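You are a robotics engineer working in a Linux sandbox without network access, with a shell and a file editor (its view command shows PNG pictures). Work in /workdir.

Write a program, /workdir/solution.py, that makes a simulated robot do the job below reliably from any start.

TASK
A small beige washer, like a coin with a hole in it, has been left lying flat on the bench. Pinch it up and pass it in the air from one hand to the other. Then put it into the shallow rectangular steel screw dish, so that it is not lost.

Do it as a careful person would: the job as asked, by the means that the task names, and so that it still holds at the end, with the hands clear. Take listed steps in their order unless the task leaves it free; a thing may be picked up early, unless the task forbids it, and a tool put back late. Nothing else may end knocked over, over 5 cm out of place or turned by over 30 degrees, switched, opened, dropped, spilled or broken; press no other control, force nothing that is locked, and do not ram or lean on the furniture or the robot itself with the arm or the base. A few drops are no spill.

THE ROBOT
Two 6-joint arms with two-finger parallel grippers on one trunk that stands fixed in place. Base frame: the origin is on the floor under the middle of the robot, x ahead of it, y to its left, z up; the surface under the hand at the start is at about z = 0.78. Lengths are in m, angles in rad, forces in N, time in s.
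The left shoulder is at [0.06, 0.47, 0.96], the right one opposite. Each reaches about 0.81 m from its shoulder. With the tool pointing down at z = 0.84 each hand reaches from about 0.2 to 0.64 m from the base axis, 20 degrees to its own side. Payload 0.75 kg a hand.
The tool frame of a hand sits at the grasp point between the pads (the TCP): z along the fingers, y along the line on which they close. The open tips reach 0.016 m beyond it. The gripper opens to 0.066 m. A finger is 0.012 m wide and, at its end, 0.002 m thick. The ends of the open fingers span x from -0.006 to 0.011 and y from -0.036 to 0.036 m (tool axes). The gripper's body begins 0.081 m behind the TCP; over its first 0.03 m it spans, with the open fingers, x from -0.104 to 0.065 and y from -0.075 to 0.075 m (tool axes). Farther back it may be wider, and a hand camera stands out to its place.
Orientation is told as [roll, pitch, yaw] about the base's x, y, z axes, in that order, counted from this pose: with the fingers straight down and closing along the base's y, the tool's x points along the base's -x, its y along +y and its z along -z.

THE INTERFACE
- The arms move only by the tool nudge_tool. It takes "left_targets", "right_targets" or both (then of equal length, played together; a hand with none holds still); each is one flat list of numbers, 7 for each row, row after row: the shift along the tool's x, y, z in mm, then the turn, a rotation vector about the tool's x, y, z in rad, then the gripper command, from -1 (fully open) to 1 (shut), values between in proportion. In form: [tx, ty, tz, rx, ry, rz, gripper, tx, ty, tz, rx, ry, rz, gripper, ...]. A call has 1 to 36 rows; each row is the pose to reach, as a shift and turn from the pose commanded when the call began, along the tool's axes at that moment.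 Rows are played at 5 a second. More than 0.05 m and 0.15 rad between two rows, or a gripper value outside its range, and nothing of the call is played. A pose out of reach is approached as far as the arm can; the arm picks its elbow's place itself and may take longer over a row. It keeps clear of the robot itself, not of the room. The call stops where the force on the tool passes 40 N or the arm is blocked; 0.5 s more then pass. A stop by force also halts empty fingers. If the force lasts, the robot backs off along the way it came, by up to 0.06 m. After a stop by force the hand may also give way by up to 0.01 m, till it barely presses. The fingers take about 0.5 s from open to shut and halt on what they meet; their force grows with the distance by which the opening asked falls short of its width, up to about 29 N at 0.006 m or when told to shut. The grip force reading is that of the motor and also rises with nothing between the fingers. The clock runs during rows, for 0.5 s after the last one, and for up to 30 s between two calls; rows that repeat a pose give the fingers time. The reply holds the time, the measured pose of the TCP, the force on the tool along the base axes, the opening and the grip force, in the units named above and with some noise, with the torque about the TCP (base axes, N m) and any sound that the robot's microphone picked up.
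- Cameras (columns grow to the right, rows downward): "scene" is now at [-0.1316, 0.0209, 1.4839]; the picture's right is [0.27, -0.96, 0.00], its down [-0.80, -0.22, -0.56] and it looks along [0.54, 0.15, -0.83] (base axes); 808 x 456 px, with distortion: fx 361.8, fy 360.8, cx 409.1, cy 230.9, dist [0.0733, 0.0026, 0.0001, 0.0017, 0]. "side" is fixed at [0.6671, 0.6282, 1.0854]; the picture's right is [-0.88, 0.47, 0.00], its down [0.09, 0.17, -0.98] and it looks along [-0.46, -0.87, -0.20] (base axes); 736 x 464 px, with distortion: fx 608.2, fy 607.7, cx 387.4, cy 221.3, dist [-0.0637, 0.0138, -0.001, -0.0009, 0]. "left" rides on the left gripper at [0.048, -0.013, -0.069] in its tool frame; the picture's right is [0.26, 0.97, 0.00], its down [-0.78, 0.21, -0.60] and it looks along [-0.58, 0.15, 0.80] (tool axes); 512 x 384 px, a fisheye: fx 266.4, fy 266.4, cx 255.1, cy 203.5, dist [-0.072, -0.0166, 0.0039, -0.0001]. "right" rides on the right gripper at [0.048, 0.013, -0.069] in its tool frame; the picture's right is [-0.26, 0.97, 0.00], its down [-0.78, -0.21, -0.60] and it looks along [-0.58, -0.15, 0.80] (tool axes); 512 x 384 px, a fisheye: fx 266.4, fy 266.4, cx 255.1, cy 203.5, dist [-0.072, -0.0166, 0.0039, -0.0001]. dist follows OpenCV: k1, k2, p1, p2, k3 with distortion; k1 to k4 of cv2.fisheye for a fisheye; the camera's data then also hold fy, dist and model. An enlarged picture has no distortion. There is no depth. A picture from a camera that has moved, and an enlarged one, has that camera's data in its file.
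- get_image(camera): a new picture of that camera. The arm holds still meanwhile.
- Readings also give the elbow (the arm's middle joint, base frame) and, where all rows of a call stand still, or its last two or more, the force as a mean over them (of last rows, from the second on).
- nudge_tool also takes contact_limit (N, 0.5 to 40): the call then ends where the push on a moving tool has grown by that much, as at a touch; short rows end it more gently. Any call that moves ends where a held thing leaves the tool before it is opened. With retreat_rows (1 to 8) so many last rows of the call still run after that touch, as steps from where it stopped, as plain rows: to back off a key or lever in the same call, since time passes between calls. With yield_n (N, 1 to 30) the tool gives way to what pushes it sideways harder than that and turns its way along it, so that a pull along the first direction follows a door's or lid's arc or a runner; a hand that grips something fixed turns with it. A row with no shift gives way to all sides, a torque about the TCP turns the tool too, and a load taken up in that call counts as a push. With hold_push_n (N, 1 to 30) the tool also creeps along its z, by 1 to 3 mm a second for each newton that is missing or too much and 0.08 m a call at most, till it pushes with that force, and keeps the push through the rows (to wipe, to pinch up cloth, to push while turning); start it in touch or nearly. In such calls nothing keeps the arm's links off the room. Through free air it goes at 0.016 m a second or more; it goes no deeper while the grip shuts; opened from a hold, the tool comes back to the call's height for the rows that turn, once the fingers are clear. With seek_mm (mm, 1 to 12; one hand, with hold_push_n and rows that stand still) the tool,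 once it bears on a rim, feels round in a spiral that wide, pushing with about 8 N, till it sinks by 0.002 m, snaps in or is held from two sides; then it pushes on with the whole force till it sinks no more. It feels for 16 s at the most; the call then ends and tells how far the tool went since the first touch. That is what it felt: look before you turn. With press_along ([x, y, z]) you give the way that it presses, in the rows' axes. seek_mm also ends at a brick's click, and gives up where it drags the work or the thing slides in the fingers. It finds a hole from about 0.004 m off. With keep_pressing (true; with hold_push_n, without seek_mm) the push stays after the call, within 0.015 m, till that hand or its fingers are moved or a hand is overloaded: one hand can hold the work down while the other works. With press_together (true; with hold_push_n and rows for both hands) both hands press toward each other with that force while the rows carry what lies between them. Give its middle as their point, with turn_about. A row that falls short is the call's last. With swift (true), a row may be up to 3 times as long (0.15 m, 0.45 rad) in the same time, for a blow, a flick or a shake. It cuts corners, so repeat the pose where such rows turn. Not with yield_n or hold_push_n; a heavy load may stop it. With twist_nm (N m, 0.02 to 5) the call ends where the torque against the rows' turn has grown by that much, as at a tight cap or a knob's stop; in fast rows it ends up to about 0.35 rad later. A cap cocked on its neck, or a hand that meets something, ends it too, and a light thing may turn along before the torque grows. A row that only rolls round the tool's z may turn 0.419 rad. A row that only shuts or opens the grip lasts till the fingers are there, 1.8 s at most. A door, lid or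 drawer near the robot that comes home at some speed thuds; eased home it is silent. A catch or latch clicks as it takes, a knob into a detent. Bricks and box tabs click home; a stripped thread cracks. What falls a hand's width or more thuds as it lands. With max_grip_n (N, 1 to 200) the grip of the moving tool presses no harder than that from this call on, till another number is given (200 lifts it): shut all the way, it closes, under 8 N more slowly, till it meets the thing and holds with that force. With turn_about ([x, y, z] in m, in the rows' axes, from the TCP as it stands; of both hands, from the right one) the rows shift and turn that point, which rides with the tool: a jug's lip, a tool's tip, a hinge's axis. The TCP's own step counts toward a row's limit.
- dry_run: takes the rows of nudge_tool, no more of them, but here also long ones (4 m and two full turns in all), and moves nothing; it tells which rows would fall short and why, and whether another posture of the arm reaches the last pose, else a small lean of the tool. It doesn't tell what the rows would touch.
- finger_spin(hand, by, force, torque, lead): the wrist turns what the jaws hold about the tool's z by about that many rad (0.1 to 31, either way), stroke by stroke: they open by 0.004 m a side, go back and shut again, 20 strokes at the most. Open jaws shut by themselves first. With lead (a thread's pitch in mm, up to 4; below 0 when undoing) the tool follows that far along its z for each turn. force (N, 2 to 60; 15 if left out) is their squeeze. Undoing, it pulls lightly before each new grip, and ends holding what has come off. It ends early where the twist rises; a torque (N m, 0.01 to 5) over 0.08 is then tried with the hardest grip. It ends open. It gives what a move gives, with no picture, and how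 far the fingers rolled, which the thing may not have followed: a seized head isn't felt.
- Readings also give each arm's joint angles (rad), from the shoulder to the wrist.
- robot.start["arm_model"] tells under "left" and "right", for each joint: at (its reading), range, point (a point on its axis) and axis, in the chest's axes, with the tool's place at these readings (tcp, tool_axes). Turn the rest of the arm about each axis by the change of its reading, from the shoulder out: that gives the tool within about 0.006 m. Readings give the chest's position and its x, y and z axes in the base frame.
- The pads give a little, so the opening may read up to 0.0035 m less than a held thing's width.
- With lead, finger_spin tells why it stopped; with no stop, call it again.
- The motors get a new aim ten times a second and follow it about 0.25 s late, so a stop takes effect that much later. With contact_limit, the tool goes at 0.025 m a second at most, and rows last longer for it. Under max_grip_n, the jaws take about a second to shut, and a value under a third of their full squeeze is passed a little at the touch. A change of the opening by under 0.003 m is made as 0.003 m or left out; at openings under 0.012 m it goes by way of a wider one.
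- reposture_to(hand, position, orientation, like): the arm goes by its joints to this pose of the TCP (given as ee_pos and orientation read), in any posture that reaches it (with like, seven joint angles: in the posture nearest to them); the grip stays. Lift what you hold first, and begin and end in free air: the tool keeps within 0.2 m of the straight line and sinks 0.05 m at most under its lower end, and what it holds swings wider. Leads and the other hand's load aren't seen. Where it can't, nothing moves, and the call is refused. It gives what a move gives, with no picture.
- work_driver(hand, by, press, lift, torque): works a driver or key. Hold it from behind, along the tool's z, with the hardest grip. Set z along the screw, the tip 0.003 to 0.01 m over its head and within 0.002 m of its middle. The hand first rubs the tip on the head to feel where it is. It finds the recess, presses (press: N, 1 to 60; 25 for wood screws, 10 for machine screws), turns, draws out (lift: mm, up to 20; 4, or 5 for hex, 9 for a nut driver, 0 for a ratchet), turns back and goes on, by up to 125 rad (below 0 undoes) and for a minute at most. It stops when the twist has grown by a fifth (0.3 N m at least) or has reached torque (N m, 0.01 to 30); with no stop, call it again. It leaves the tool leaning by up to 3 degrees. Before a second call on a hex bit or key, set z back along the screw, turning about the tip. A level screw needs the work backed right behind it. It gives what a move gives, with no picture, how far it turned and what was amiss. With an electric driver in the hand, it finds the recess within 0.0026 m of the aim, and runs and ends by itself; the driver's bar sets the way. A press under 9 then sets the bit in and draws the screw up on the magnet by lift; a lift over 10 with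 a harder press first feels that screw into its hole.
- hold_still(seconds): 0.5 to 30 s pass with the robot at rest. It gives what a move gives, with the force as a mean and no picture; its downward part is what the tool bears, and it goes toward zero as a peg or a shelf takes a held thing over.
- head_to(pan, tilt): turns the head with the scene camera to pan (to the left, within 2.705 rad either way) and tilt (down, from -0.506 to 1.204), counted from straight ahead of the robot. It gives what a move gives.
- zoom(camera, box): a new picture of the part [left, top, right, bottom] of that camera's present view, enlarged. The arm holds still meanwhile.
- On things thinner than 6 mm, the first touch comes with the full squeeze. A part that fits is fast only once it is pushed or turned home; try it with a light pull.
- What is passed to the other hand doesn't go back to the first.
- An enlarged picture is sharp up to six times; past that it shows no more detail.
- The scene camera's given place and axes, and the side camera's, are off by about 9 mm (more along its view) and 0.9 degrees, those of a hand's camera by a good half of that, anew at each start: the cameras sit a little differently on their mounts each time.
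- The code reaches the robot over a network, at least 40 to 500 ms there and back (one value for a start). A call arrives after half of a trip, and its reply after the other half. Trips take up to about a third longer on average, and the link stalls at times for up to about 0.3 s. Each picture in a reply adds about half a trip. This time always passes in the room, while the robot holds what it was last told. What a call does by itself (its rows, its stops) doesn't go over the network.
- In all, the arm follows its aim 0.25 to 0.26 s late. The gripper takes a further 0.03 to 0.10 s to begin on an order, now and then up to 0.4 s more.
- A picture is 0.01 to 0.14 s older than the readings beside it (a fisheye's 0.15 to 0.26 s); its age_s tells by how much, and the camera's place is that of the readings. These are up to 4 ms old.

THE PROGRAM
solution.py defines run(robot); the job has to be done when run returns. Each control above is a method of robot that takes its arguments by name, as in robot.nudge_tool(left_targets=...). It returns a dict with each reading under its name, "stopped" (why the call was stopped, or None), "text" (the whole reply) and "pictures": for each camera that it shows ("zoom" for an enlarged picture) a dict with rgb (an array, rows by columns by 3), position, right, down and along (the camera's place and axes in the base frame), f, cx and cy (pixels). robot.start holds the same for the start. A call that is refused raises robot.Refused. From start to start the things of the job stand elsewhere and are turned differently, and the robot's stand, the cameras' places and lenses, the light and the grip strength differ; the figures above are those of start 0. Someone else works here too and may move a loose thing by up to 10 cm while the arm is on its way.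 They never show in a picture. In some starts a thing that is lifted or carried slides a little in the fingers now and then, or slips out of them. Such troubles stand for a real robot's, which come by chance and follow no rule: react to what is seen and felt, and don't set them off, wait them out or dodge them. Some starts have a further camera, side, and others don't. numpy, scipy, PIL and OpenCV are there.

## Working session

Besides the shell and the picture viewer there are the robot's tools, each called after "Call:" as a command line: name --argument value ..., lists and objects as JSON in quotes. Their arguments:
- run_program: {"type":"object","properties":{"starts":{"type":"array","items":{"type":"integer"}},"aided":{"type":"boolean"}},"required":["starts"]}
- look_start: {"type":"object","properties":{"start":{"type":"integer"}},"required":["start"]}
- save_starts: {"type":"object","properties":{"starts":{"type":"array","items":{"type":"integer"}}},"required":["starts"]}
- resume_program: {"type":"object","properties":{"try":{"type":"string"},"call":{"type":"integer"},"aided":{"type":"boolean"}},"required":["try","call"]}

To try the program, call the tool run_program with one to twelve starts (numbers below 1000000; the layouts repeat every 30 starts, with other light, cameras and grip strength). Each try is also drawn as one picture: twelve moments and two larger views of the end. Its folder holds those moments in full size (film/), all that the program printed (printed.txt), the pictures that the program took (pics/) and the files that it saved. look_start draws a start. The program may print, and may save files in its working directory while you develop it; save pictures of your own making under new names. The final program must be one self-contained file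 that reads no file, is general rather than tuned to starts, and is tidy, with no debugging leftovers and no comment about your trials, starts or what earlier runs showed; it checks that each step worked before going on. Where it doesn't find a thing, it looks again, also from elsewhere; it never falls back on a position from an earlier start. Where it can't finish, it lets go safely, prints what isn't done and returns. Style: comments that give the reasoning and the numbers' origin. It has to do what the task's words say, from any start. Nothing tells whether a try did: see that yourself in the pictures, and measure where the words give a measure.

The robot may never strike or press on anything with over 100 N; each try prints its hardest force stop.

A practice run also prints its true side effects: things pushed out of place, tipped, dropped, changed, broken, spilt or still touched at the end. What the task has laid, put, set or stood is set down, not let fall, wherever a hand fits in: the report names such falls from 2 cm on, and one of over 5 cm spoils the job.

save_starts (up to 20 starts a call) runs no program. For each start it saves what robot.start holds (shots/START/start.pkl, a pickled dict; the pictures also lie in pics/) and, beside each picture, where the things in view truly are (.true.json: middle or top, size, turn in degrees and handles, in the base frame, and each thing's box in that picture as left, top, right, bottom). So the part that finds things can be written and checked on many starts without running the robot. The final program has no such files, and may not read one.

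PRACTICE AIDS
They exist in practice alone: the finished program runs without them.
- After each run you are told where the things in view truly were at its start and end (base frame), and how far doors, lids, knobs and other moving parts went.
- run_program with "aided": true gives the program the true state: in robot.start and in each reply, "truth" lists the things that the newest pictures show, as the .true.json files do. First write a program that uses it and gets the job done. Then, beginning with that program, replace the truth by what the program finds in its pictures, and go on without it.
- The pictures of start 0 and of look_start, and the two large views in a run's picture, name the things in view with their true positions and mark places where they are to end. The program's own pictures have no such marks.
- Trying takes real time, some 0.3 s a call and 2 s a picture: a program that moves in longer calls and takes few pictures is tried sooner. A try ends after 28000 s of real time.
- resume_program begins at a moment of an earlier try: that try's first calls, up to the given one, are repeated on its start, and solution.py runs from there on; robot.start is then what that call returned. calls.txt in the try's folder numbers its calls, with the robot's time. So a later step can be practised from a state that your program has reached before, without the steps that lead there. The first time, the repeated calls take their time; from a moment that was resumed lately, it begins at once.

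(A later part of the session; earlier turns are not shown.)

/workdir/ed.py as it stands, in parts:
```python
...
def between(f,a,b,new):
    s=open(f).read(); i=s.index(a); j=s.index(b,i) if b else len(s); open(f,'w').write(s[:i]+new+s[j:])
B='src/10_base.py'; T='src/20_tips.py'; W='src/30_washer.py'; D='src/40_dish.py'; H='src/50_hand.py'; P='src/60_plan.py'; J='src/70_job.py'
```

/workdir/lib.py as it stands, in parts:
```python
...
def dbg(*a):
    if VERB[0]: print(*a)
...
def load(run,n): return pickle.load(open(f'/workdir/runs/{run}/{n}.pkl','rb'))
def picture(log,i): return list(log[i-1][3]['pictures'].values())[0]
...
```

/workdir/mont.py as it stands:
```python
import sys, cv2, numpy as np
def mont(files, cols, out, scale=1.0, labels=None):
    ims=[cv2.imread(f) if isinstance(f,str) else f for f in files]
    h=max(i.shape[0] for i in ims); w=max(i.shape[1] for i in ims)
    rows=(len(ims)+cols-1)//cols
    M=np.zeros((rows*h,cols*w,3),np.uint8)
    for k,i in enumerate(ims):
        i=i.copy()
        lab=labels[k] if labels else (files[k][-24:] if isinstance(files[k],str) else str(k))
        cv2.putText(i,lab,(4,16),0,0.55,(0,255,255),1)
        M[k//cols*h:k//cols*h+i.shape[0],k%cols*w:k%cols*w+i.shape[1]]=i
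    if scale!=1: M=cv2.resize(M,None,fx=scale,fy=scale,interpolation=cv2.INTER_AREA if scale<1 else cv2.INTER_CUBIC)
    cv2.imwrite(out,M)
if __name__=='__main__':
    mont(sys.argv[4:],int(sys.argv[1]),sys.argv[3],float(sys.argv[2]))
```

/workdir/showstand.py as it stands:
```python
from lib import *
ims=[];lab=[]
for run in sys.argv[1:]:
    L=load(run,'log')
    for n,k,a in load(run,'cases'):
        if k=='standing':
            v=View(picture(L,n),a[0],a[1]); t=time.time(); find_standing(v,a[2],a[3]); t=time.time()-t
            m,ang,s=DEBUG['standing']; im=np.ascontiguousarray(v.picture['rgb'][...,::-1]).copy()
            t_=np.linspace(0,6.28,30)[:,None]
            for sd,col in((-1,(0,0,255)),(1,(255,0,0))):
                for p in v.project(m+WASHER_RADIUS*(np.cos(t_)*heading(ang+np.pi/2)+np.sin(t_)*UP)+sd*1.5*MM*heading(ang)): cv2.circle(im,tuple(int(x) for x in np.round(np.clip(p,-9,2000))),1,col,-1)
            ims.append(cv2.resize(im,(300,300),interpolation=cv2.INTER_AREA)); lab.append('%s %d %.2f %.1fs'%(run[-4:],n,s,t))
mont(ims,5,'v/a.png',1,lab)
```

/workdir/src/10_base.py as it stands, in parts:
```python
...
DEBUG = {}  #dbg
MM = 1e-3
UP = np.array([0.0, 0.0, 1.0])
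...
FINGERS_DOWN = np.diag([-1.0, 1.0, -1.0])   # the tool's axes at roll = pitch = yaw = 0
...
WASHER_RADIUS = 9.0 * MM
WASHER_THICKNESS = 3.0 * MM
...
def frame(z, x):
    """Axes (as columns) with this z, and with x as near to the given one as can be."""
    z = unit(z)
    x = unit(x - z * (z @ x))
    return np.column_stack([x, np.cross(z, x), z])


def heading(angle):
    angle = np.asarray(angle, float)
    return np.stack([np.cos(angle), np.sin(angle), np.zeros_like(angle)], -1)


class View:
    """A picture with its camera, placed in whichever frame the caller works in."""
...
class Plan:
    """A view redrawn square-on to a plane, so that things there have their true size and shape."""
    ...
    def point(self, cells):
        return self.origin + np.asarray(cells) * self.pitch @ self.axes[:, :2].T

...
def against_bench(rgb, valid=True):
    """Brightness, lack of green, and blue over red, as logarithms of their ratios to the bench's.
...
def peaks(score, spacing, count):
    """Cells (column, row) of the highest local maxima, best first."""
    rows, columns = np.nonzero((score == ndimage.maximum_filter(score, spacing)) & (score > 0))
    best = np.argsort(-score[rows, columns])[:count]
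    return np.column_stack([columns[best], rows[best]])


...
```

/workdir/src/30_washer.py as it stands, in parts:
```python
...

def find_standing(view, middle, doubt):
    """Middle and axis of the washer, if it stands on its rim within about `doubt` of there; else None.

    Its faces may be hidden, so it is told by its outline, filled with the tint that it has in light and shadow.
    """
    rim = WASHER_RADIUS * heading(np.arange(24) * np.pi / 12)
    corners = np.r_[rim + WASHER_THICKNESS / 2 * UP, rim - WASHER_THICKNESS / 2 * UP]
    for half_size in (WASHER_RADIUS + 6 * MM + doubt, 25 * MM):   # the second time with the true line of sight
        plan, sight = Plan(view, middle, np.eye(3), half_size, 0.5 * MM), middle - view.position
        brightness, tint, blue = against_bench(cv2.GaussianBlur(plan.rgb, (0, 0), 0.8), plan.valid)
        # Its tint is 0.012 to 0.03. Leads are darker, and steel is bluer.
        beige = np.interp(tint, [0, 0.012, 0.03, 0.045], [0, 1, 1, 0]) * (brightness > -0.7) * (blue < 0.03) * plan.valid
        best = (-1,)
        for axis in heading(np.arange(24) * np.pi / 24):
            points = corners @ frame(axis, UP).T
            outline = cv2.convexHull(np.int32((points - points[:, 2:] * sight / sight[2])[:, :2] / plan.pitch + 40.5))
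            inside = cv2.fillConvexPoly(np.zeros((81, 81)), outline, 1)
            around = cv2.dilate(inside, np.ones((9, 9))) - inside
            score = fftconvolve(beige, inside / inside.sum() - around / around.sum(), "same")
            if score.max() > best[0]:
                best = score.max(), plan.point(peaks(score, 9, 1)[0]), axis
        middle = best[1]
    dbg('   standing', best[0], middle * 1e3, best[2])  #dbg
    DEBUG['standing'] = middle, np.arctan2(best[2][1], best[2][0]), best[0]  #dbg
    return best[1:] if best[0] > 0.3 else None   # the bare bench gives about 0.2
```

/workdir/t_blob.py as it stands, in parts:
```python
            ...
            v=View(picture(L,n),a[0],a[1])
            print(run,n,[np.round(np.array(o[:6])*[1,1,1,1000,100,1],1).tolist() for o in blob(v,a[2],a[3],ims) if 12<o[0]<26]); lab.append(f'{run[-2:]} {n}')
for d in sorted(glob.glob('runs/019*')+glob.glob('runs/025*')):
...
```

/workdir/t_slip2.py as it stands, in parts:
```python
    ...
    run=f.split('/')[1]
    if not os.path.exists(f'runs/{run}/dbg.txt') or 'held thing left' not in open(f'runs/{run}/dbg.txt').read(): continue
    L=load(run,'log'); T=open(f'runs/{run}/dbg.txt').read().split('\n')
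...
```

Call:
run_program --starts '[12,8,5,19]'

```text
start 12: the program ran to its end; ended at 443 s after 209 calls; force stops 0; side effects: floor washer was dropped, not set down; picture: runs/027_start12/film.png
truly, at the start (base frame, m): washer middle [0.31, -0.192, 0.781], turned 170.0 degrees; screw dish top [0.44, -0.05, 0.783], turned -90.0 degrees; fume fan plug middle [0.39, -0.453, 0.88], turned 180.0 degrees; fan rotor middle [0.347, -0.31, 0.885], turned to -0.0 degrees (shut 0.0, open 360.0); black test lead middle [0.299, 0.139, 0.789]; fume fan middle [0.35, -0.31, 0.867], turned -90.0 degrees; battery middle [0.25, -0.038, 0.787], turned -10.0 degrees; screw dish middle [0.44, -0.05, 0.787], turned -90.0 degrees; fume fan cord middle [0.379, -0.42, 0.802]; voltage dial middle [0.506, -0.328, 0.813], turned to 0.0 degrees (shut 0.0, open 270.0); bench power supply plug middle [0.62, -0.453, 0.88], turned 180.0 degrees; black test probe middle [0.461, 0.21, 0.785], turned -148.0 degrees; battery middle [0.25, -0.112, 0.787], turned 5.0 degrees; bench power supply middle [0.572, -0.31, 0.835], turned -90.0 degrees; bench power supply switch middle [0.514, -0.274, 0.814], turned to -12.0 degrees (shut -12.0, open 12.0); pliers middle [0.557, 0.085, 0.788], turned -98.0 degrees
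truly, at the end (base frame, m): washer middle [0.361, 0.148, 0.783], turned 53.0 degrees; screw dish top [0.44, -0.05, 0.783], turned -90.0 degrees; fan rotor middle [0.347, -0.31, 0.885], turned to -0.0 degrees (shut 0.0, open 360.0); fume fan middle [0.35, -0.31, 0.867], turned -90.0 degrees; black meter plug middle [0.288, 0.308, 0.812], turned -84.0 degrees; red meter plug middle [0.301, 0.309, 0.812], turned -84.0 degrees; fume fan plug middle [0.39, -0.453, 0.88], turned 180.0 degrees; multimeter dial middle [0.331, 0.338, 0.81], turned to 0.0 degrees (shut 0.0, open 324.0); fume fan switch middle [0.309, -0.265, 0.802], turned to -12.0 degrees (shut -12.0, open 12.0); red test lead middle [0.267, 0.269, 0.793]; red test probe middle [0.341, 0.385, 0.81], turned -91.0 degrees; multimeter middle [0.336, 0.339, 0.794], turned -84.0 degrees; scorched fuse middle [0.271, -0.18, 0.783], turned -60.0 degrees; fume fan cord middle [0.379, -0.42, 0.802]; black test lead middle [0.299, 0.139, 0.789]; fork terminal middle [0.41, 0.242, 0.785], turned -90.0 degrees
truly, parts that move: fan rotor turns from 0 (shut) to 360 (open) degrees: -0 at the start, -0 to -0 on the way, -0 at the end; voltage dial turns from 0 (shut) to 270 (open) degrees: 0 at the start, 0 to 0 on the way, 0 at the end; bench power supply switch turns from -12 (shut) to 12 (open) degrees: -12 at the start, -12 to -12 on the way, -12 at the end; multimeter dial turns from 0 (shut) to 324 (open) degrees: 0 at the start, 0 to 0 on the way, 0 at the end; fume fan switch turns from -12 (shut) to 12 (open) degrees: -12 at the start, -12 to -12 on the way, -12 at the end; lighter lever slides from 0 (shut) to 3 (open) mm: -0 at the start, -0 to -0 on the way, -0 at the end; soldering station switch turns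 from -12 (shut) to 12 (open) degrees: -12 at the start, -12 to -12 on the way, -12 at the end; temperature dial turns from 0 (shut) to 270 (open) degrees: 0 at the start, 0 to 0 on the way, 0 at the end
Setback: drop right [0.36 0.12 1.06].
 moved [11. 49.]
Setback: the washer doesn't lie flat.
Setback: the washer doesn't lie flat.
Setback: the washer doesn't lie flat.
Setback: the washer doesn't lie flat.
Setback: the washer doesn't lie flat.
Setback: the washer doesn't lie flat.
Setback: the washer doesn't lie flat.
Setback: the washer doesn't lie flat.
Setback: the washer doesn't lie flat.
Not done: the washer wasn't passed from hand to hand.

start 8: the program ran to its end; ended at 624 s after 260 calls; force stops 0; side effects: floor washer was dropped, not set down; picture: runs/027_start8/film.png
truly, at the start (base frame, m): washer middle [0.398, 0.063, 0.781], turned -97.0 degrees; screw dish top [0.49, 0.05, 0.783], turned -90.0 degrees; fan rotor middle [0.397, -0.21, 0.885], turned to -0.0 degrees (shut 0.0, open 360.0); fume fan middle [0.4, -0.21, 0.867], turned -90.0 degrees; fume fan switch middle [0.359, -0.165, 0.802], turned to -12.0 degrees (shut -12.0, open 12.0); black test lead middle [0.349, 0.239, 0.789]; scorched fuse middle [0.321, -0.08, 0.783], turned -60.0 degrees; battery middle [0.3, 0.062, 0.787], turned -10.0 degrees; battery middle [0.3, -0.012, 0.787], turned 5.0 degrees; screw dish middle [0.49, 0.05, 0.787], turned -90.0 degrees; red test lead middle [0.317, 0.369, 0.793]; fume fan plug middle [0.44, -0.353, 0.88], turned -180.0 degrees; bench power supply switch middle [0.564, -0.174, 0.814], turned to -12.0 degrees (shut -12.0, open 12.0); black meter plug middle [0.338, 0.408, 0.812], turned -84.0 degrees; red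 meter plug middle [0.351, 0.409, 0.812], turned -84.0 degrees; black test probe middle [0.511, 0.31, 0.785], turned -148.0 degrees
truly, at the end (base frame, m): washer middle [0.491, 0.043, 0.785], turned 118.0 degrees; screw dish top [0.49, 0.048, 0.783], turned -90.0 degrees; fan rotor middle [0.397, -0.21, 0.885], turned to -0.0 degrees (shut 0.0, open 360.0); fume fan plug middle [0.44, -0.353, 0.88], turned -180.0 degrees; black meter plug middle [0.338, 0.408, 0.812], turned -84.0 degrees; fume fan middle [0.4, -0.21, 0.867], turned -90.0 degrees; red meter plug middle [0.351, 0.409, 0.812], turned -84.0 degrees; red test lead middle [0.317, 0.369, 0.793]; black test lead middle [0.349, 0.239, 0.789]; multimeter dial middle [0.381, 0.438, 0.81], turned to 0.0 degrees (shut 0.0, open 324.0); fume fan switch middle [0.359, -0.165, 0.802], turned to -12.0 degrees (shut -12.0, open 12.0); fume fan cord middle [0.429, -0.32, 0.802]; multimeter middle [0.386, 0.439, 0.794], turned -84.0 degrees; red test probe middle [0.391, 0.485, 0.81], turned -91.0 degrees; fork terminal middle [0.46, 0.342, 0.785], turned -90.0 degrees; scorched fuse middle [0.321, -0.08, 0.783], turned -60.0 degrees
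truly, parts that move: fan rotor turns from 0 (shut) to 360 (open) degrees: -0 at the start, -0 to -0 on the way, -0 at the end; fume fan switch turns from -12 (shut) to 12 (open) degrees: -12 at the start, -12 to -12 on the way, -12 at the end; bench power supply switch turns from -12 (shut) to 12 (open) degrees: -12 at the start, -12 to -12 on the way, -12 at the end; voltage dial turns from 0 (shut) to 270 (open) degrees: 0 at the start, 0 to 0 on the way, 0 at the end; multimeter dial turns from 0 (shut) to 324 (open) degrees: 0 at the start, 0 to 0 on the way, 0 at the end; lighter lever slides from 0 (shut) to 3 (open) mm: -0 at the start, -0 to -0 on the way, -0 at the end; soldering station switch turns from -12 (shut) to 12 (open) degrees: -12 at the start, -12 to -12 on the way, -12 at the end; temperature dial turns from 0 (shut) to 270 (open) degrees: 0 at the start, 0 to 0 on the way, 0 at the end
Setback: drop right [0.39 0.06 1.06].
 moved [17. 13.]
Setback: the washer isn't seen standing on its rim.
Setback: the washer is no longer where it was.
Setback: the washer is no longer where it was.
Setback: the washer stood on its rim, and has been pushed over.
Setback: drop right [0.39 0.02 1.06].
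 moved [15. 13.]
Setback: the washer isn't seen standing on its rim.
Setback: the washer is no longer where it was.
Setback: the washer stood on its rim, and has been pushed over.
Done: the washer was passed from hand to hand and lies in the dish.

start 5: the program ran to its end; ended at 387 s after 178 calls; force stops 0; side effects: floor washer was dropped, not set down; picture: runs/027_start5/film.png
truly, at the start (base frame, m): washer middle [0.468, -0.11, 0.781], turned 157.0 degrees; screw dish top [0.49, 0.0, 0.783], turned -90.0 degrees; black test lead middle [0.349, 0.189, 0.789]; fan rotor middle [0.397, -0.26, 0.885], turned to -0.0 degrees (shut 0.0, open 360.0); battery middle [0.3, 0.012, 0.787], turned -10.0 degrees; black test probe middle [0.511, 0.26, 0.785], turned -148.0 degrees; fork terminal middle [0.46, 0.292, 0.785], turned -90.0 degrees; screw dish middle [0.49, 0.0, 0.787], turned -90.0 degrees; red test lead middle [0.317, 0.319, 0.793]; fume fan middle [0.4, -0.26, 0.867], turned -90.0 degrees; red meter plug middle [0.351, 0.359, 0.812], turned -84.0 degrees; black meter plug middle [0.338, 0.358, 0.812], turned -84.0 degrees; pliers middle [0.607, 0.135, 0.788], turned -98.0 degrees; fume fan switch middle [0.359, -0.215, 0.802], turned to -12.0 degrees (shut -12.0, open 12.0); battery middle [0.3, -0.062, 0.787], turned 5.0 degrees; multimeter dial middle [0.381, 0.388, 0.81], turned to 0.0 degrees (shut 0.0, open 324.0)
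truly, at the end (base frame, m): washer middle [0.382, 0.09, 0.783], turned -167.0 degrees; screw dish top [0.49, 0.0, 0.783], turned -90.0 degrees; fan rotor middle [0.397, -0.26, 0.885], turned to -0.0 degrees (shut 0.0, open 360.0); black meter plug middle [0.338, 0.358, 0.812], turned -84.0 degrees; red meter plug middle [0.351, 0.359, 0.812], turned -84.0 degrees; red test lead middle [0.317, 0.319, 0.793]; fume fan plug middle [0.44, -0.403, 0.88], turned 180.0 degrees; fume fan middle [0.4, -0.26, 0.867], turned -90.0 degrees; multimeter dial middle [0.381, 0.388, 0.81], turned to 0.0 degrees (shut 0.0, open 324.0); black test lead middle [0.349, 0.189, 0.789]; red test probe middle [0.391, 0.435, 0.81], turned -91.0 degrees; multimeter middle [0.386, 0.389, 0.794], turned -84.0 degrees; fume fan switch middle [0.359, -0.215, 0.802], turned to -12.0 degrees (shut -12.0, open 12.0); fume fan cord middle [0.429, -0.37, 0.802]; fork terminal middle [0.46, 0.292, 0.785], turned -90.0 degrees; scorched fuse middle [0.321, -0.13, 0.783], turned -60.0 degrees
truly, parts that move: fan rotor turns from 0 (shut) to 360 (open) degrees: -0 at the start, -0 to -0 on the way, -0 at the end; fume fan switch turns from -12 (shut) to 12 (open) degrees: -12 at the start, -12 to -12 on the way, -12 at the end; multimeter dial turns from 0 (shut) to 324 (open) degrees: 0 at the start, 0 to 0 on the way, 0 at the end; bench power supply switch turns from -12 (shut) to 12 (open) degrees: -12 at the start, -12 to -12 on the way, -12 at the end; voltage dial turns from 0 (shut) to 270 (open) degrees: 0 at the start, 0 to 0 on the way, 0 at the end; temperature dial turns from 0 (shut) to 270 (open) degrees: 0 at the start, 0 to 0 on the way, 0 at the end; soldering station switch turns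 from -12 (shut) to 12 (open) degrees: -12 at the start, -12 to -12 on the way, -12 at the end; lighter lever slides from 0 (shut) to 3 (open) mm: -0 at the start, -0 to -0 on the way, -0 at the end
Setback: drop right [0.37 0.16 1.06].
 moved [-25.  -6.]
Setback: the washer stood on its rim, and has been pushed over.
Setback: the left arm didn't finish its move (stopped in row 13 (left hand): the held thing left the tool; the commanded pose is now the measured one).
Setback: drop left [0.37 0.08 1.06].
 moved [-0.  2.]
Setback: the washer stood on its rim, and has been pushed over.
Setback: the washer doesn't lie flat.
Setback: the washer doesn't lie flat.
Setback: the washer doesn't lie flat.
Setback: the washer doesn't lie flat.
Setback: the washer doesn't lie flat.
Not done: the washer wasn't passed from hand to hand.

start 19: the program ran to its end; ended at 571 s after 233 calls; force stops 0; side effects: floor washer was dropped, not set down; picture: runs/027_start19/film.png
truly, at the start (base frame, m): washer middle [0.363, -0.135, 0.781], turned -179.0 degrees; screw dish top [0.49, 0.0, 0.783], turned -90.0 degrees; fan rotor middle [0.397, -0.26, 0.885], turned to -0.0 degrees (shut 0.0, open 360.0); fume fan plug middle [0.44, -0.403, 0.88], turned 180.0 degrees; fume fan middle [0.4, -0.26, 0.867], turned -90.0 degrees; battery middle [0.3, 0.012, 0.787], turned -10.0 degrees; black test lead middle [0.349, 0.189, 0.789]; fume fan switch middle [0.359, -0.215, 0.802], turned to -12.0 degrees (shut -12.0, open 12.0); fume fan cord middle [0.429, -0.37, 0.802]; battery middle [0.3, -0.062, 0.787], turned 5.0 degrees; screw dish middle [0.49, 0.0, 0.787], turned -90.0 degrees; voltage dial middle [0.556, -0.278, 0.813], turned to 0.0 degrees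 (shut 0.0, open 270.0); bench power supply switch middle [0.564, -0.224, 0.814], turned to -12.0 degrees (shut -12.0, open 12.0); scorched fuse middle [0.321, -0.13, 0.783], turned -60.0 degrees; red test lead middle [0.317, 0.319, 0.793]; bench power supply middle [0.622, -0.26, 0.835], turned -90.0 degrees
truly, at the end (base frame, m): washer middle [0.495, -0.023, 0.785], turned 73.0 degrees; screw dish top [0.49, 0.0, 0.783], turned -90.0 degrees; fan rotor middle [0.397, -0.26, 0.885], turned to -0.0 degrees (shut 0.0, open 360.0); black meter plug middle [0.338, 0.358, 0.812], turned -84.0 degrees; fume fan plug middle [0.44, -0.403, 0.88], turned 180.0 degrees; red meter plug middle [0.351, 0.359, 0.812], turned -84.0 degrees; fume fan middle [0.4, -0.26, 0.867], turned -90.0 degrees; red test lead middle [0.317, 0.319, 0.793]; multimeter dial middle [0.381, 0.388, 0.81], turned to 0.0 degrees (shut 0.0, open 324.0); fume fan switch middle [0.359, -0.215, 0.802], turned to -12.0 degrees (shut -12.0, open 12.0); black test lead middle [0.349, 0.189, 0.789]; red test probe middle [0.391, 0.435, 0.81], turned -91.0 degrees; multimeter middle [0.386, 0.389, 0.794], turned -84.0 degrees; plastic chip middle [0.317, 0.436, 0.781], turned -90.0 degrees; fume fan cord middle [0.429, -0.37, 0.802]; scorched fuse middle [0.321, -0.13, 0.783], turned -60.0 degrees
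truly, parts that move: fan rotor turns from 0 (shut) to 360 (open) degrees: -0 at the start, -0 to -0 on the way, -0 at the end; fume fan switch turns from -12 (shut) to 12 (open) degrees: -12 at the start, -12 to -12 on the way, -12 at the end; voltage dial turns from 0 (shut) to 270 (open) degrees: 0 at the start, 0 to 0 on the way, 0 at the end; bench power supply switch turns from -12 (shut) to 12 (open) degrees: -12 at the start, -12 to -12 on the way, -12 at the end; multimeter dial turns from 0 (shut) to 324 (open) degrees: 0 at the start, 0 to 0 on the way, 0 at the end; lighter lever slides from 0 (shut) to 3 (open) mm: -0 at the start, -0 to -0 on the way, -0 at the end; temperature dial turns from 0 (shut) to 270 (open) degrees: 0 at the start, 0 to 0 on the way, 0 at the end; soldering station switch turns from -12 (shut) to 12 (open) degrees: -12 at the start, -12 to -12 on the way, -12 at the end
Setback: the washer doesn't lie flat.
Setback: the washer is no longer where it was.
Setback: drop right [0.39 0.04 1.06].
 moved [ -7. -34.]
Setback: the washer stood on its rim, and has been pushed over.
Setback: drop left [0.39 0.04 1.06].
 moved [  3. -33.]
Setback: the washer isn't seen standing on its rim.
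Setback: the washer is no longer where it was.
Setback: the washer stood on its rim, and has been pushed over.
Setback: the dish has been moved.
Done: the washer was passed from hand to hand and lies in the dish.
```

```bash
cd /workdir; f(){ sed 's/array//g; s/  */ /g; s/\(\.[0-9][0-9][0-9]\)[0-9]*/\1/g' | cut -c1-190; }; grep -v "move\|travel\|guess\| fit\|mount" runs/027_start19/dbg.txt | head -16 | f; grep "dish2\|dish \|down at" runs/027_start19/dbg.txt | f; for s in 8 19; do grep "standing" runs/027_start$s/dbg.txt | f; done; grep -B3 "lie flat" runs/027_start12/dbg.txt runs/027_start5/dbg.txt -h | grep seen | f
python3 - <<'E'
from lib import *
ims=[];lab=[]
for run in ('027_start19','027_start12','027_start5','027_start8'):
    L=load(run,'log'); T=open(f'runs/{run}/dbg.txt').read().split('\n'); k=0
    for l in T:
        if 'SETBACK' in l and ('lie flat' in l or 'standing' in l or (run[-2:]=='19' and 'no longer' in l and k<2)):
            n=int(l[1:l.index(']')]); k+=1
            if k>3: break
            ims.append(cv2.resize(np.ascontiguousarray(picture(L,n)['rgb'][...,::-1]),(330,330),interpolation=cv2.INTER_AREA)); lab.append(f'{run[-2:]} {n} '+l[-22:])
mont(ims,4,'v/a.png',1,lab)
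E
```

```text
[5] survey [(1.554, ([ 0.366, -0.158, 0.78 ]), True), (0.596, ([0.553, 0.33 , 0.78 ]), False), (0.542, ([0.328, 0.26 , 0.78 ]), False)] 0.851 [489. -30. 794.] 91
[5] plans [(14.152, 'left', ([270., -40.])), (6.079, 'right', ([60., 15.]))]
[19] seen (([-10.439, 18.104, 117.339]), ([ 18.241, 11.179, -53.152]), ([-0.28 , 31.702, -2.037])) (71, 65)
[19] SETBACK the washer doesn't lie flat
[23] survey [(1.491, ([ 0.366, -0.158, 0.78 ]), True), (0.588, ([0.553, 0.33 , 0.78 ]), False), (0.515, ([0.613, 0.024, 0.78 ]), False)] 0.854 [489. -30. 794.] 91
[23] plans [(14.118, 'left', ([270., -40.])), (7.110, 'right', ([90., 20.]))]
[26] seen (([-16.249, 5.669, 117.537]), ([ 19.297, -0.936, -53.94 ]), ([-1.005, 33.511, -0.801])) (64, 91)
[28] seen (([ 7.633, 2.626, 70.821]), ([ 21.247, 1.497, -53.19 ]), ([-1.176, -0.504, -0.286])) (72, 132)
[30] seen None (17, 3)
[30] SETBACK the washer is no longer where it was
[35] survey [(1.518, ([ 0.364, -0.089, 0.78 ]), True), (0.78, ([ 0.358, -0.088, 0.78 ]), None), (0.583, ([0.553, 0.33 , 0.78 ]), False)] 0.85 [489. -30. 794.] 91
[35] plans [(3.348, 'left', ([330., -25.])), (0.520, 'right', ([30., 0.]))]
[38] seen (([ 5.212, 26.725, 121.485]), ([ 2.207, -0.604, -57.25 ]), ([-1.591, 33.624, 1.153])) (66, 88)
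[40] seen (([10.753, 3.023, 66.918]), ([ 0.177, 0.412, -57.294]), ([0.174, 1.803, 0.574])) (72, 134)
[42] seen (([ 9.086, -1.343, 31.213]), ([ -2.024, 1.148, -57.249]), ([-0.483, 0.554, 0.332])) (72, 134)
[45] seen (([ 1.57 , 0.156, 11.901]), ([ 0.165, 0.552, -57.293]), ([-0.26 , 0.051, -0.662])) (72, 126)
[216] dish 0.899 [490.09 8.57 798. ] 94
[216] SETBACK the dish has been moved
[218] dish 0.925 [491.12 10.12 798. ] 94
[221] dish2 0.622 [-3. -1.5 0. ] 0.610 [-3. -1.5 0. ]
[228] dish2 0.550 [-3. -1.5 0. ] 0.550 [-3. -1.5 0. ]
[228] down at [ 3.81 -22.67 0.8 ] -27.12
[231] dish2 0.726 [4.5 1.5 0. ] 0.727 [4.5 1.5 0. ]
[232] in dish (([ 4.519, -22.769, 4.797]), -26.971)
[46] standing 0.357 [353.5 143.5 789. ] [-0.99 0.13 0. ]
[48] standing 0.214 [349.5 166. 789. ] [-0.87 0.5 0. ]
[48] SETBACK the washer isn't seen standing on its rim
[105] standing 0.401 [404. 63.5 789. ] [-0.26 0.97 0. ]
[107] standing 0.345 [404.5 64.5 789. ] [-0.26 0.97 0. ]
[109] standing 0.353 [401.5 66. 789. ] [-0.26 0.97 0. ]
[152] standing 0.241 [382. 76.5 789. ] [0.99 0.13 0. ]
[152] SETBACK the washer isn't seen standing on its rim
[183] standing 0.501 [400. 18. 789.] [-0.13 0.99 0. ]
[185] standing 0.384 [402.5 20. 789. ] [-0.13 0.99 0. ]
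[187] standing 0.370 [396. 21. 789.] [-0.26 0.97 0. ]
[63] standing 0.587 [383.5 49. 789. ] [0. 1. 0.]
[65] standing 0.689 [384. 47.5 789. ] [0. 1. 0.]
[67] standing 0.597 [386.5 47.5 789. ] [-0.13 0.99 0. ]
[110] standing 0.034 [453. 39.5 789. ] [1. 0. 0.]
[110] SETBACK the washer isn't seen standing on its rim
[152] standing 0.499 [392. 44.5 789. ] [0. 1. 0.]
[154] standing 0.771 [393. 42. 789.] [0. 1. 0.]
[156] standing 0.723 [395.5 41.5 789. ] [0. 1. 0.]
[49] seen (([ 6.874, 4.453, 28.344]), ([ 0.435, 0.874, -57.287]), ([5.585, 0.058, 0.064])) (0, 71)
[67] seen (([ 4.151, -0.014, 27.5 ]), ([ 3.745, -3.535, -57.064]), ([ 2.655, -2.732, -0.105])) (0, 69)
[89] seen (([ 1.73 , -2.072, 13.174]), ([ 6.213, -3.395, -56.857]), ([ 0.87 , -1.152, 0.017])) (0, 60)
[109] seen (([ 6.898, 1.251, 77.967]), ([ -3.692, 1.441, -57.159]), ([ 6.417, -2.94 , -5.863])) (0, 68)
[128] seen (([11.544, -5.517, 70.62 ]), ([ -4.477, -2.798, -57.052]), ([1.8 , 1.407, 0.326])) (0, 63)
[143] seen (([14.266, -3.094, 69.85 ]), ([ 1.902, -12.905, -55.791]), ([-1.138, 0.12 , -0.699])) (0, 68)
[162] seen (([ 6.283, 2.712, 74.823]), ([ -2.245, 1.594, -57.23 ]), ([ 6.737, -1.48 , -4.897])) (0, 65)
[185] seen (([10.409, 3.409, 68.537]), ([ 12.043, 8.504, -55.367]), ([-0.658, 3.384, -0.347])) (0, 65)
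[208] seen (([ 6.813, 2.047, 76.486]), ([ -2.381, -0.461, -57.244]), ([ 5.857, -3.83 , -4.356])) (0, 68)
[143] seen (([ 2.996, 1.277, 118.107]), ([ -1.639, -14.27 , -55.466]), ([15.89 , 6.691, 4.974])) (67, 74)
[150] seen (([ 36.172, 2.565, 117.672]), ([ 0.202, 14.726, -55.371]), ([16.246, 6.464, 4.851])) (68, 83)
[157] seen (([ 2.022, -2.683, 116.449]), ([ -1.415, -13.032, -55.776]), ([15.989, 6.662, 4.531])) (66, 75)
[164] seen (([ 34.215, 2.927, 118.112]), ([ 0.405, 14.524, -55.423]), ([16.23 , 6.686, 4.792])) (70, 92)
[177] seen (([ 18.258, 0.286, 114.814]), ([ -8.049, -6.168, -56.391]), ([ 0.199, -0.946, 6.777])) (72, 75)
```

View /workdir/v/a.png

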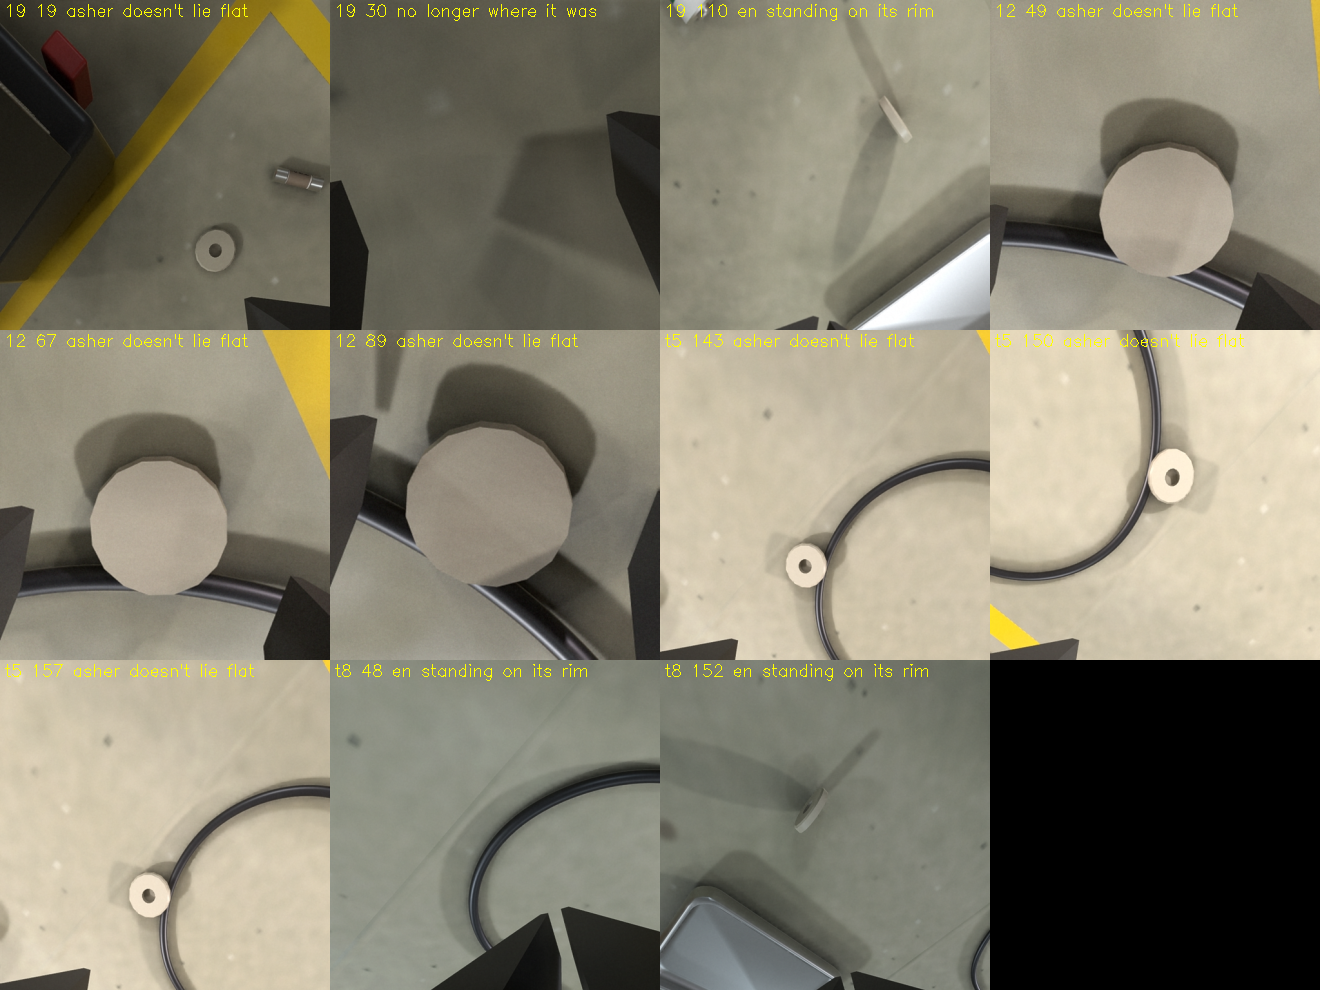

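```bash
cd /workdir; cat > t_skew.py <<'E'
from lib import *
import re
# tilt of the washer's normal in the read frame, at each sighting of the pick
for d in sorted(glob.glob('runs/019*')+glob.glob('runs/02[0-7]*')):
    run=d[5:]; L=load(run,'log'); T=open(d+'/dbg.txt').read().split('\n')
    cases={n:a for n,k,a in load(run,'cases') if k=='washer'}
    out=[]; R=dict(load(run,'start')); i=0
    for l in T:
        m=re.match(r'\[(\d+)\]\s+seen \(',l)
        if 'SETBACK' in l or 'lifted' in l: 
            if out and out[-1]!='|': out.append('|')
        if not m: continue
        n=int(m[1]); a=cases[n]
        if abs(a[3][0][2]-1)>1e-6 or abs(a[4]-0.02)<1e-6: continue
        while i<n: R.update(L[i][3]); i+=1
        v=re.findall(r'array\(\[([^\]]*)\]',l); nrm=np.radians([float(x) for x in v[1].split(',')])
        h=L[n-1][2]['camera']; A=Rotation.from_euler('xyz',R[h+'_orientation']).as_matrix()@FINGERS_DOWN
        out.append('%.0f%s'%(np.degrees(np.arccos(np.clip((A@nrm)[2]/np.linalg.norm(nrm),-1,1))),'' if a[5] else 'p'))
    print(run,' '.join(out))
E
python3 t_skew.py; grep -B6 -A3 "STOP" runs/027_start5/dbg.txt | cut -c1-200
```

```text
019_start34 4 3 3 3 |
019_start35 5 4 4 4 |
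019_start36 2 3 3 3 |
019_start40 2 2 2 2 |
019_start41 5 3 3 3 |
019_start42 5 4 3 10 |
019_start44 4 4 | 6 3 3 3 | 2 3 4 4 |
019_start46 2 2 2 2 |
019_start47 2 3 3 3 |
019_start49 2 3 2 2 |
019_start50 2 3 3 4 |
019_start62 2 2 2 2 |
020_start10 2 2 2 2 |
020_start4 0 1 1 1 1 1 |
021_start10 2 2 2 2 | 3 3 3 3 3 3 |
021_start25 2 2 2 2 | 2 2 2 2 |
021_start4 0 1 | 3 3 3 3 |
022_start0 1 1 1 1 1 1 1 1 1 1 | 1 1 1 1 |
022_start12 5 4 4 3 3 3 |
022_start8 2 2 2 2 | 3p 2p 2p 2p | 2 2 2 2 |
023_start0 1 1 1 1 |
023_start12 4 3 3 3 | 0p 1p 1p 1p |
023_start8 2 2 2 2 | 2 | 2 3 2 2 | 2 2 2 2 |
024_start0 1 1 1 1 | 13p | 10p 13p | 14p | 14p | 4p 13p |
024_start12 4 3 3 3 |
025_start51 1 1 1 1 |
025_start52 9 4 4 4 |
025_start53 4 4 4 4 | 11 5 5 5 |
025_start54 3 3 3 3 |
025_start55 2 2 2 2 | 2 2 2 2 |
025_start56 2 2 2 2 |
026_start0 1 1 1 1 | 1p 1p 1p 1p | 1p 6p 0p 1p |
026_start12 3 4 | 1 2 2 2 | 1 1 1 1 |
026_start8 2 2 2 2 |
027_start12 5 3 3 3 | 9p 6p 13p | 6p 6p 13p | 7p 7p 6p 13p | 11p 13p | 3p 13p | 1p 13p | 10p 13p | 3p 13p | 9p 12p |
027_start19 12 | 0 2 | 2 2 2 2 | 4p 2p 2p 2p | 2p 2p 2p 2p |
027_start5 4 4 5 4 | 1p 2p 2p 2p | 2p 2p 2p 2p | 14 | 15 | 13 | 15 | 15 |
027_start8 2 2 2 2 | 2 2 2 2 | 2 2 2 2 |
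[83]    fit 0 10 [ 11.44  -1.25 -19.99  -0.12   0.14]
[83]    fit 0 9 [ 4.88 -0.91 -9.68  0.22  0.13]
[83]    held (array([-0.102,  0.024, -3.925]), array([  0.447,   0.728, -57.289]), array([-0.139,  0.024, -0.228])) (0, 48)
[83]    meeting (2.5, array([0.37, 0.08, 0.28]), -1, [0.378, 0.351, 0.455, 0.407])
[83]   way_down left 7 [0.98 0.86 0.88 0.   1.4  1.73] [0.37 0.   0.85] 0
[83]   travel left [0.0, 0.1, 0.2, 0.3, 0.5] ends 0 0 [0.984 0.86  0.877 0.001 1.404 1.726]
[84] STOP stopped in row 13 (left hand): the held thing left the tool; the commanded pose is now the measured one [-0.02 -0.05  0.08 -0.   -0.03 -0.2 ]
[84] SETBACK the left arm didn't finish its move (stopped in row 13 (left hand): the held thing left the tool; the commanded pose is now the measured one)
[85] retake left True [-0.41 56.22  0.66 -1.14  2.53  0.  ]
[86] retake right True [-0.76 22.72  0.74 -0.6  -0.95 -2.  ]
```

```bash
cd /workdir; python3 - <<'E'
from lib import *
ims=[];lab=[]
for run,ns in (('027_start19',(110,63)),('027_start8',(46,152,105,183))):
    L=load(run,'log')
    for n,k,a in load(run,'cases'):
        if k=='standing' and n in ns:
            v=View(picture(L,n),a[0],a[1]); plan=Plan(v,a[2],np.eye(3),60*MM,0.5*MM)
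            b,t,bl=against_bench(cv2.GaussianBlur(plan.rgb,(0,0),0.8),plan.valid)
            g=lambda x:cv2.cvtColor(cv2.resize(np.uint8(np.clip(x,0,255)),(240,240)),cv2.COLOR_GRAY2BGR)
            ims+= [cv2.resize(np.uint8(plan.rgb[...,::-1]),(240,240)),g(128+t*4000),g(128+bl*2000)]; lab+=[f'{run[-2:]} {n}','tint','blue']
mont(ims,6,'v/a.png',1,lab)
E
```

```text
(no output)
```

View /workdir/v/a.png

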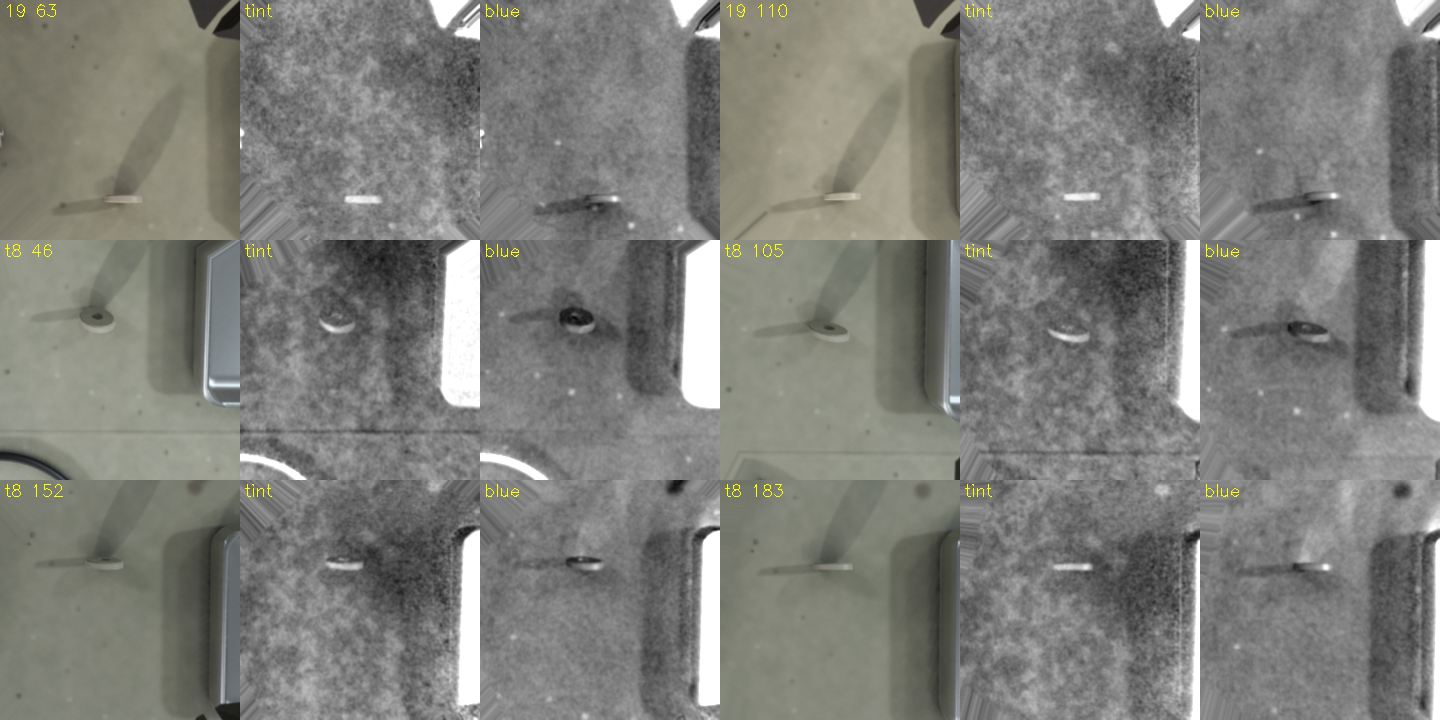

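```bash
cd /workdir; python3 - <<'E'
from ed import *
between(W,'def find_standing',None,'''def find_standing(view, middle, doubt):
    """Middle and axis of the washer, if it stands on its rim within about `doubt` of there; else None.

    Its faces may be hidden or lit by the bench, so it is told by the tinted band that is its rim's top.
    """
    arc = WASHER_RADIUS * heading(np.linspace(-1.3, 1.3, 12))
    corners = np.r_[arc + WASHER_THICKNESS / 2 * UP, arc[::-1] - WASHER_THICKNESS / 2 * UP]
    for half_size in (WASHER_RADIUS + 6 * MM + doubt, 25 * MM):   # the second time with the true line of sight
        plan, sight = Plan(view, middle, np.eye(3), half_size, 0.5 * MM), middle - view.position
        brightness, tint, blue = against_bench(cv2.GaussianBlur(plan.rgb, (0, 0), 0.8), plan.valid)
        # Its tint is 0.015 to 0.03. Leads are darker, and steel is bluer.
        beige = np.interp(tint, [0, 0.015, 0.03, 0.045], [0, 1, 1, 0]) * (brightness > -0.7) * (blue < 0.07)
        best = (-1,)
        for axis in heading(np.arange(24) * np.pi / 24):
            points = corners @ frame(axis, -sight).T
            outline = (points - points[:, 2:] * sight / sight[2])[:, :2] / plan.pitch
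            band = cv2.fillPoly(np.zeros((81, 81)), [np.int32(outline + 40.5)], 1)[::-1, ::-1]
            around = cv2.dilate(band, np.ones((9, 9))) - band
            score = fftconvolve(beige * plan.valid, band / band.sum() - around / around.sum(), "same")
            if score.max() > best[0]:
                best = score.max(), plan.point(peaks(score, 9, 1)[0]), axis
        middle = best[1]
    dbg('   standing', best[0], middle * 1e3, best[2])  #dbg
    DEBUG['standing'] = middle, np.arctan2(best[2][1], best[2][0]), best[0]  #dbg
    return best[1:] if best[0] > 0.33 else None   # the bare bench gives about 0.2
''')
E
cat > t_st.py <<'E'
from lib import *
src=open('src/30_washer.py').read(); fn=src[src.index('def find_standing'):]
C=[]
neg={('024_start0',48),('024_start0',50),('026_start0',94),('027_start8',48)}|{('024_start12',n) for n in (50,150,152,154,172,174,176,191,193,195)}
for run in [d[5:] for d in sorted(glob.glob('runs/02[467]*'))]:
    L=load(run,'log')
    for n,k,a in load(run,'cases'):
        if k=='standing': C.append(((run,n) in neg,View(picture(L,n),a[0],a[1]),a[2],a[3]))
for rng,br,bl in (('[0, 0.015, 0.03, 0.045]',-0.7,0.07),('[0, 0.015, 0.03, 0.045]',-0.7,0.05),('[0, 0.015, 0.03, 0.045]',-0.4,0.07),('[0.005, 0.015, 0.03, 0.04]',-0.4,0.07),('[0, 0.02, 0.03, 0.045]',-0.4,0.07)):
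    exec(fn.replace('[0, 0.015, 0.03, 0.045]',rng).replace('> -0.7','> %g'%br).replace('< 0.07)','< %g)'%bl))
    S=[]
    for ng,v,m,d in C: find_standing(v,m,d); S.append(DEBUG['standing'][2])
    S=np.array(S); N=np.array([c[0] for c in C]); print(rng,br,bl,np.sort(S[~N])[:8],np.sort(S[N])[::-1])
E
python3 t_st.py; sed -i 's/(300,300)/(190,190)/; s/mont(ims,5/mont(ims,8/' showstand.py; python3 showstand.py 026_start0 026_start12 026_start8 027_start5 027_start8 027_start19
```

```text
[0, 0.015, 0.03, 0.045] -0.7 0.07 [0.42 0.47 0.49 0.5  0.51 0.51 0.52 0.52] [0.61 0.56 0.56 0.51 0.5  0.45 0.37 0.34 0.29 0.19 0.18 0.18 0.17 0.16]
[0, 0.015, 0.03, 0.045] -0.7 0.05 [0.43 0.47 0.49 0.5  0.51 0.51 0.52 0.52] [0.61 0.56 0.56 0.51 0.5  0.45 0.37 0.28 0.21 0.18 0.18 0.18 0.17 0.16]
[0, 0.015, 0.03, 0.045] -0.4 0.07 [0.42 0.47 0.5  0.51 0.51 0.51 0.52 0.52] [0.61 0.56 0.56 0.5  0.45 0.43 0.33 0.22 0.19 0.18 0.18 0.18 0.17 0.16]
[0.005, 0.015, 0.03, 0.04] -0.4 0.07 [0.46 0.47 0.5  0.51 0.53 0.53 0.54 0.54] [0.58 0.57 0.55 0.55 0.43 0.41 0.24 0.16 0.14 0.11 0.05 0.05 0.03 0.03]
[0, 0.02, 0.03, 0.045] -0.4 0.07 [0.4  0.41 0.42 0.42 0.44 0.45 0.46 0.47] [0.49 0.45 0.44 0.43 0.39 0.34 0.24 0.16 0.16 0.15 0.14 0.14 0.13 0.12]
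```

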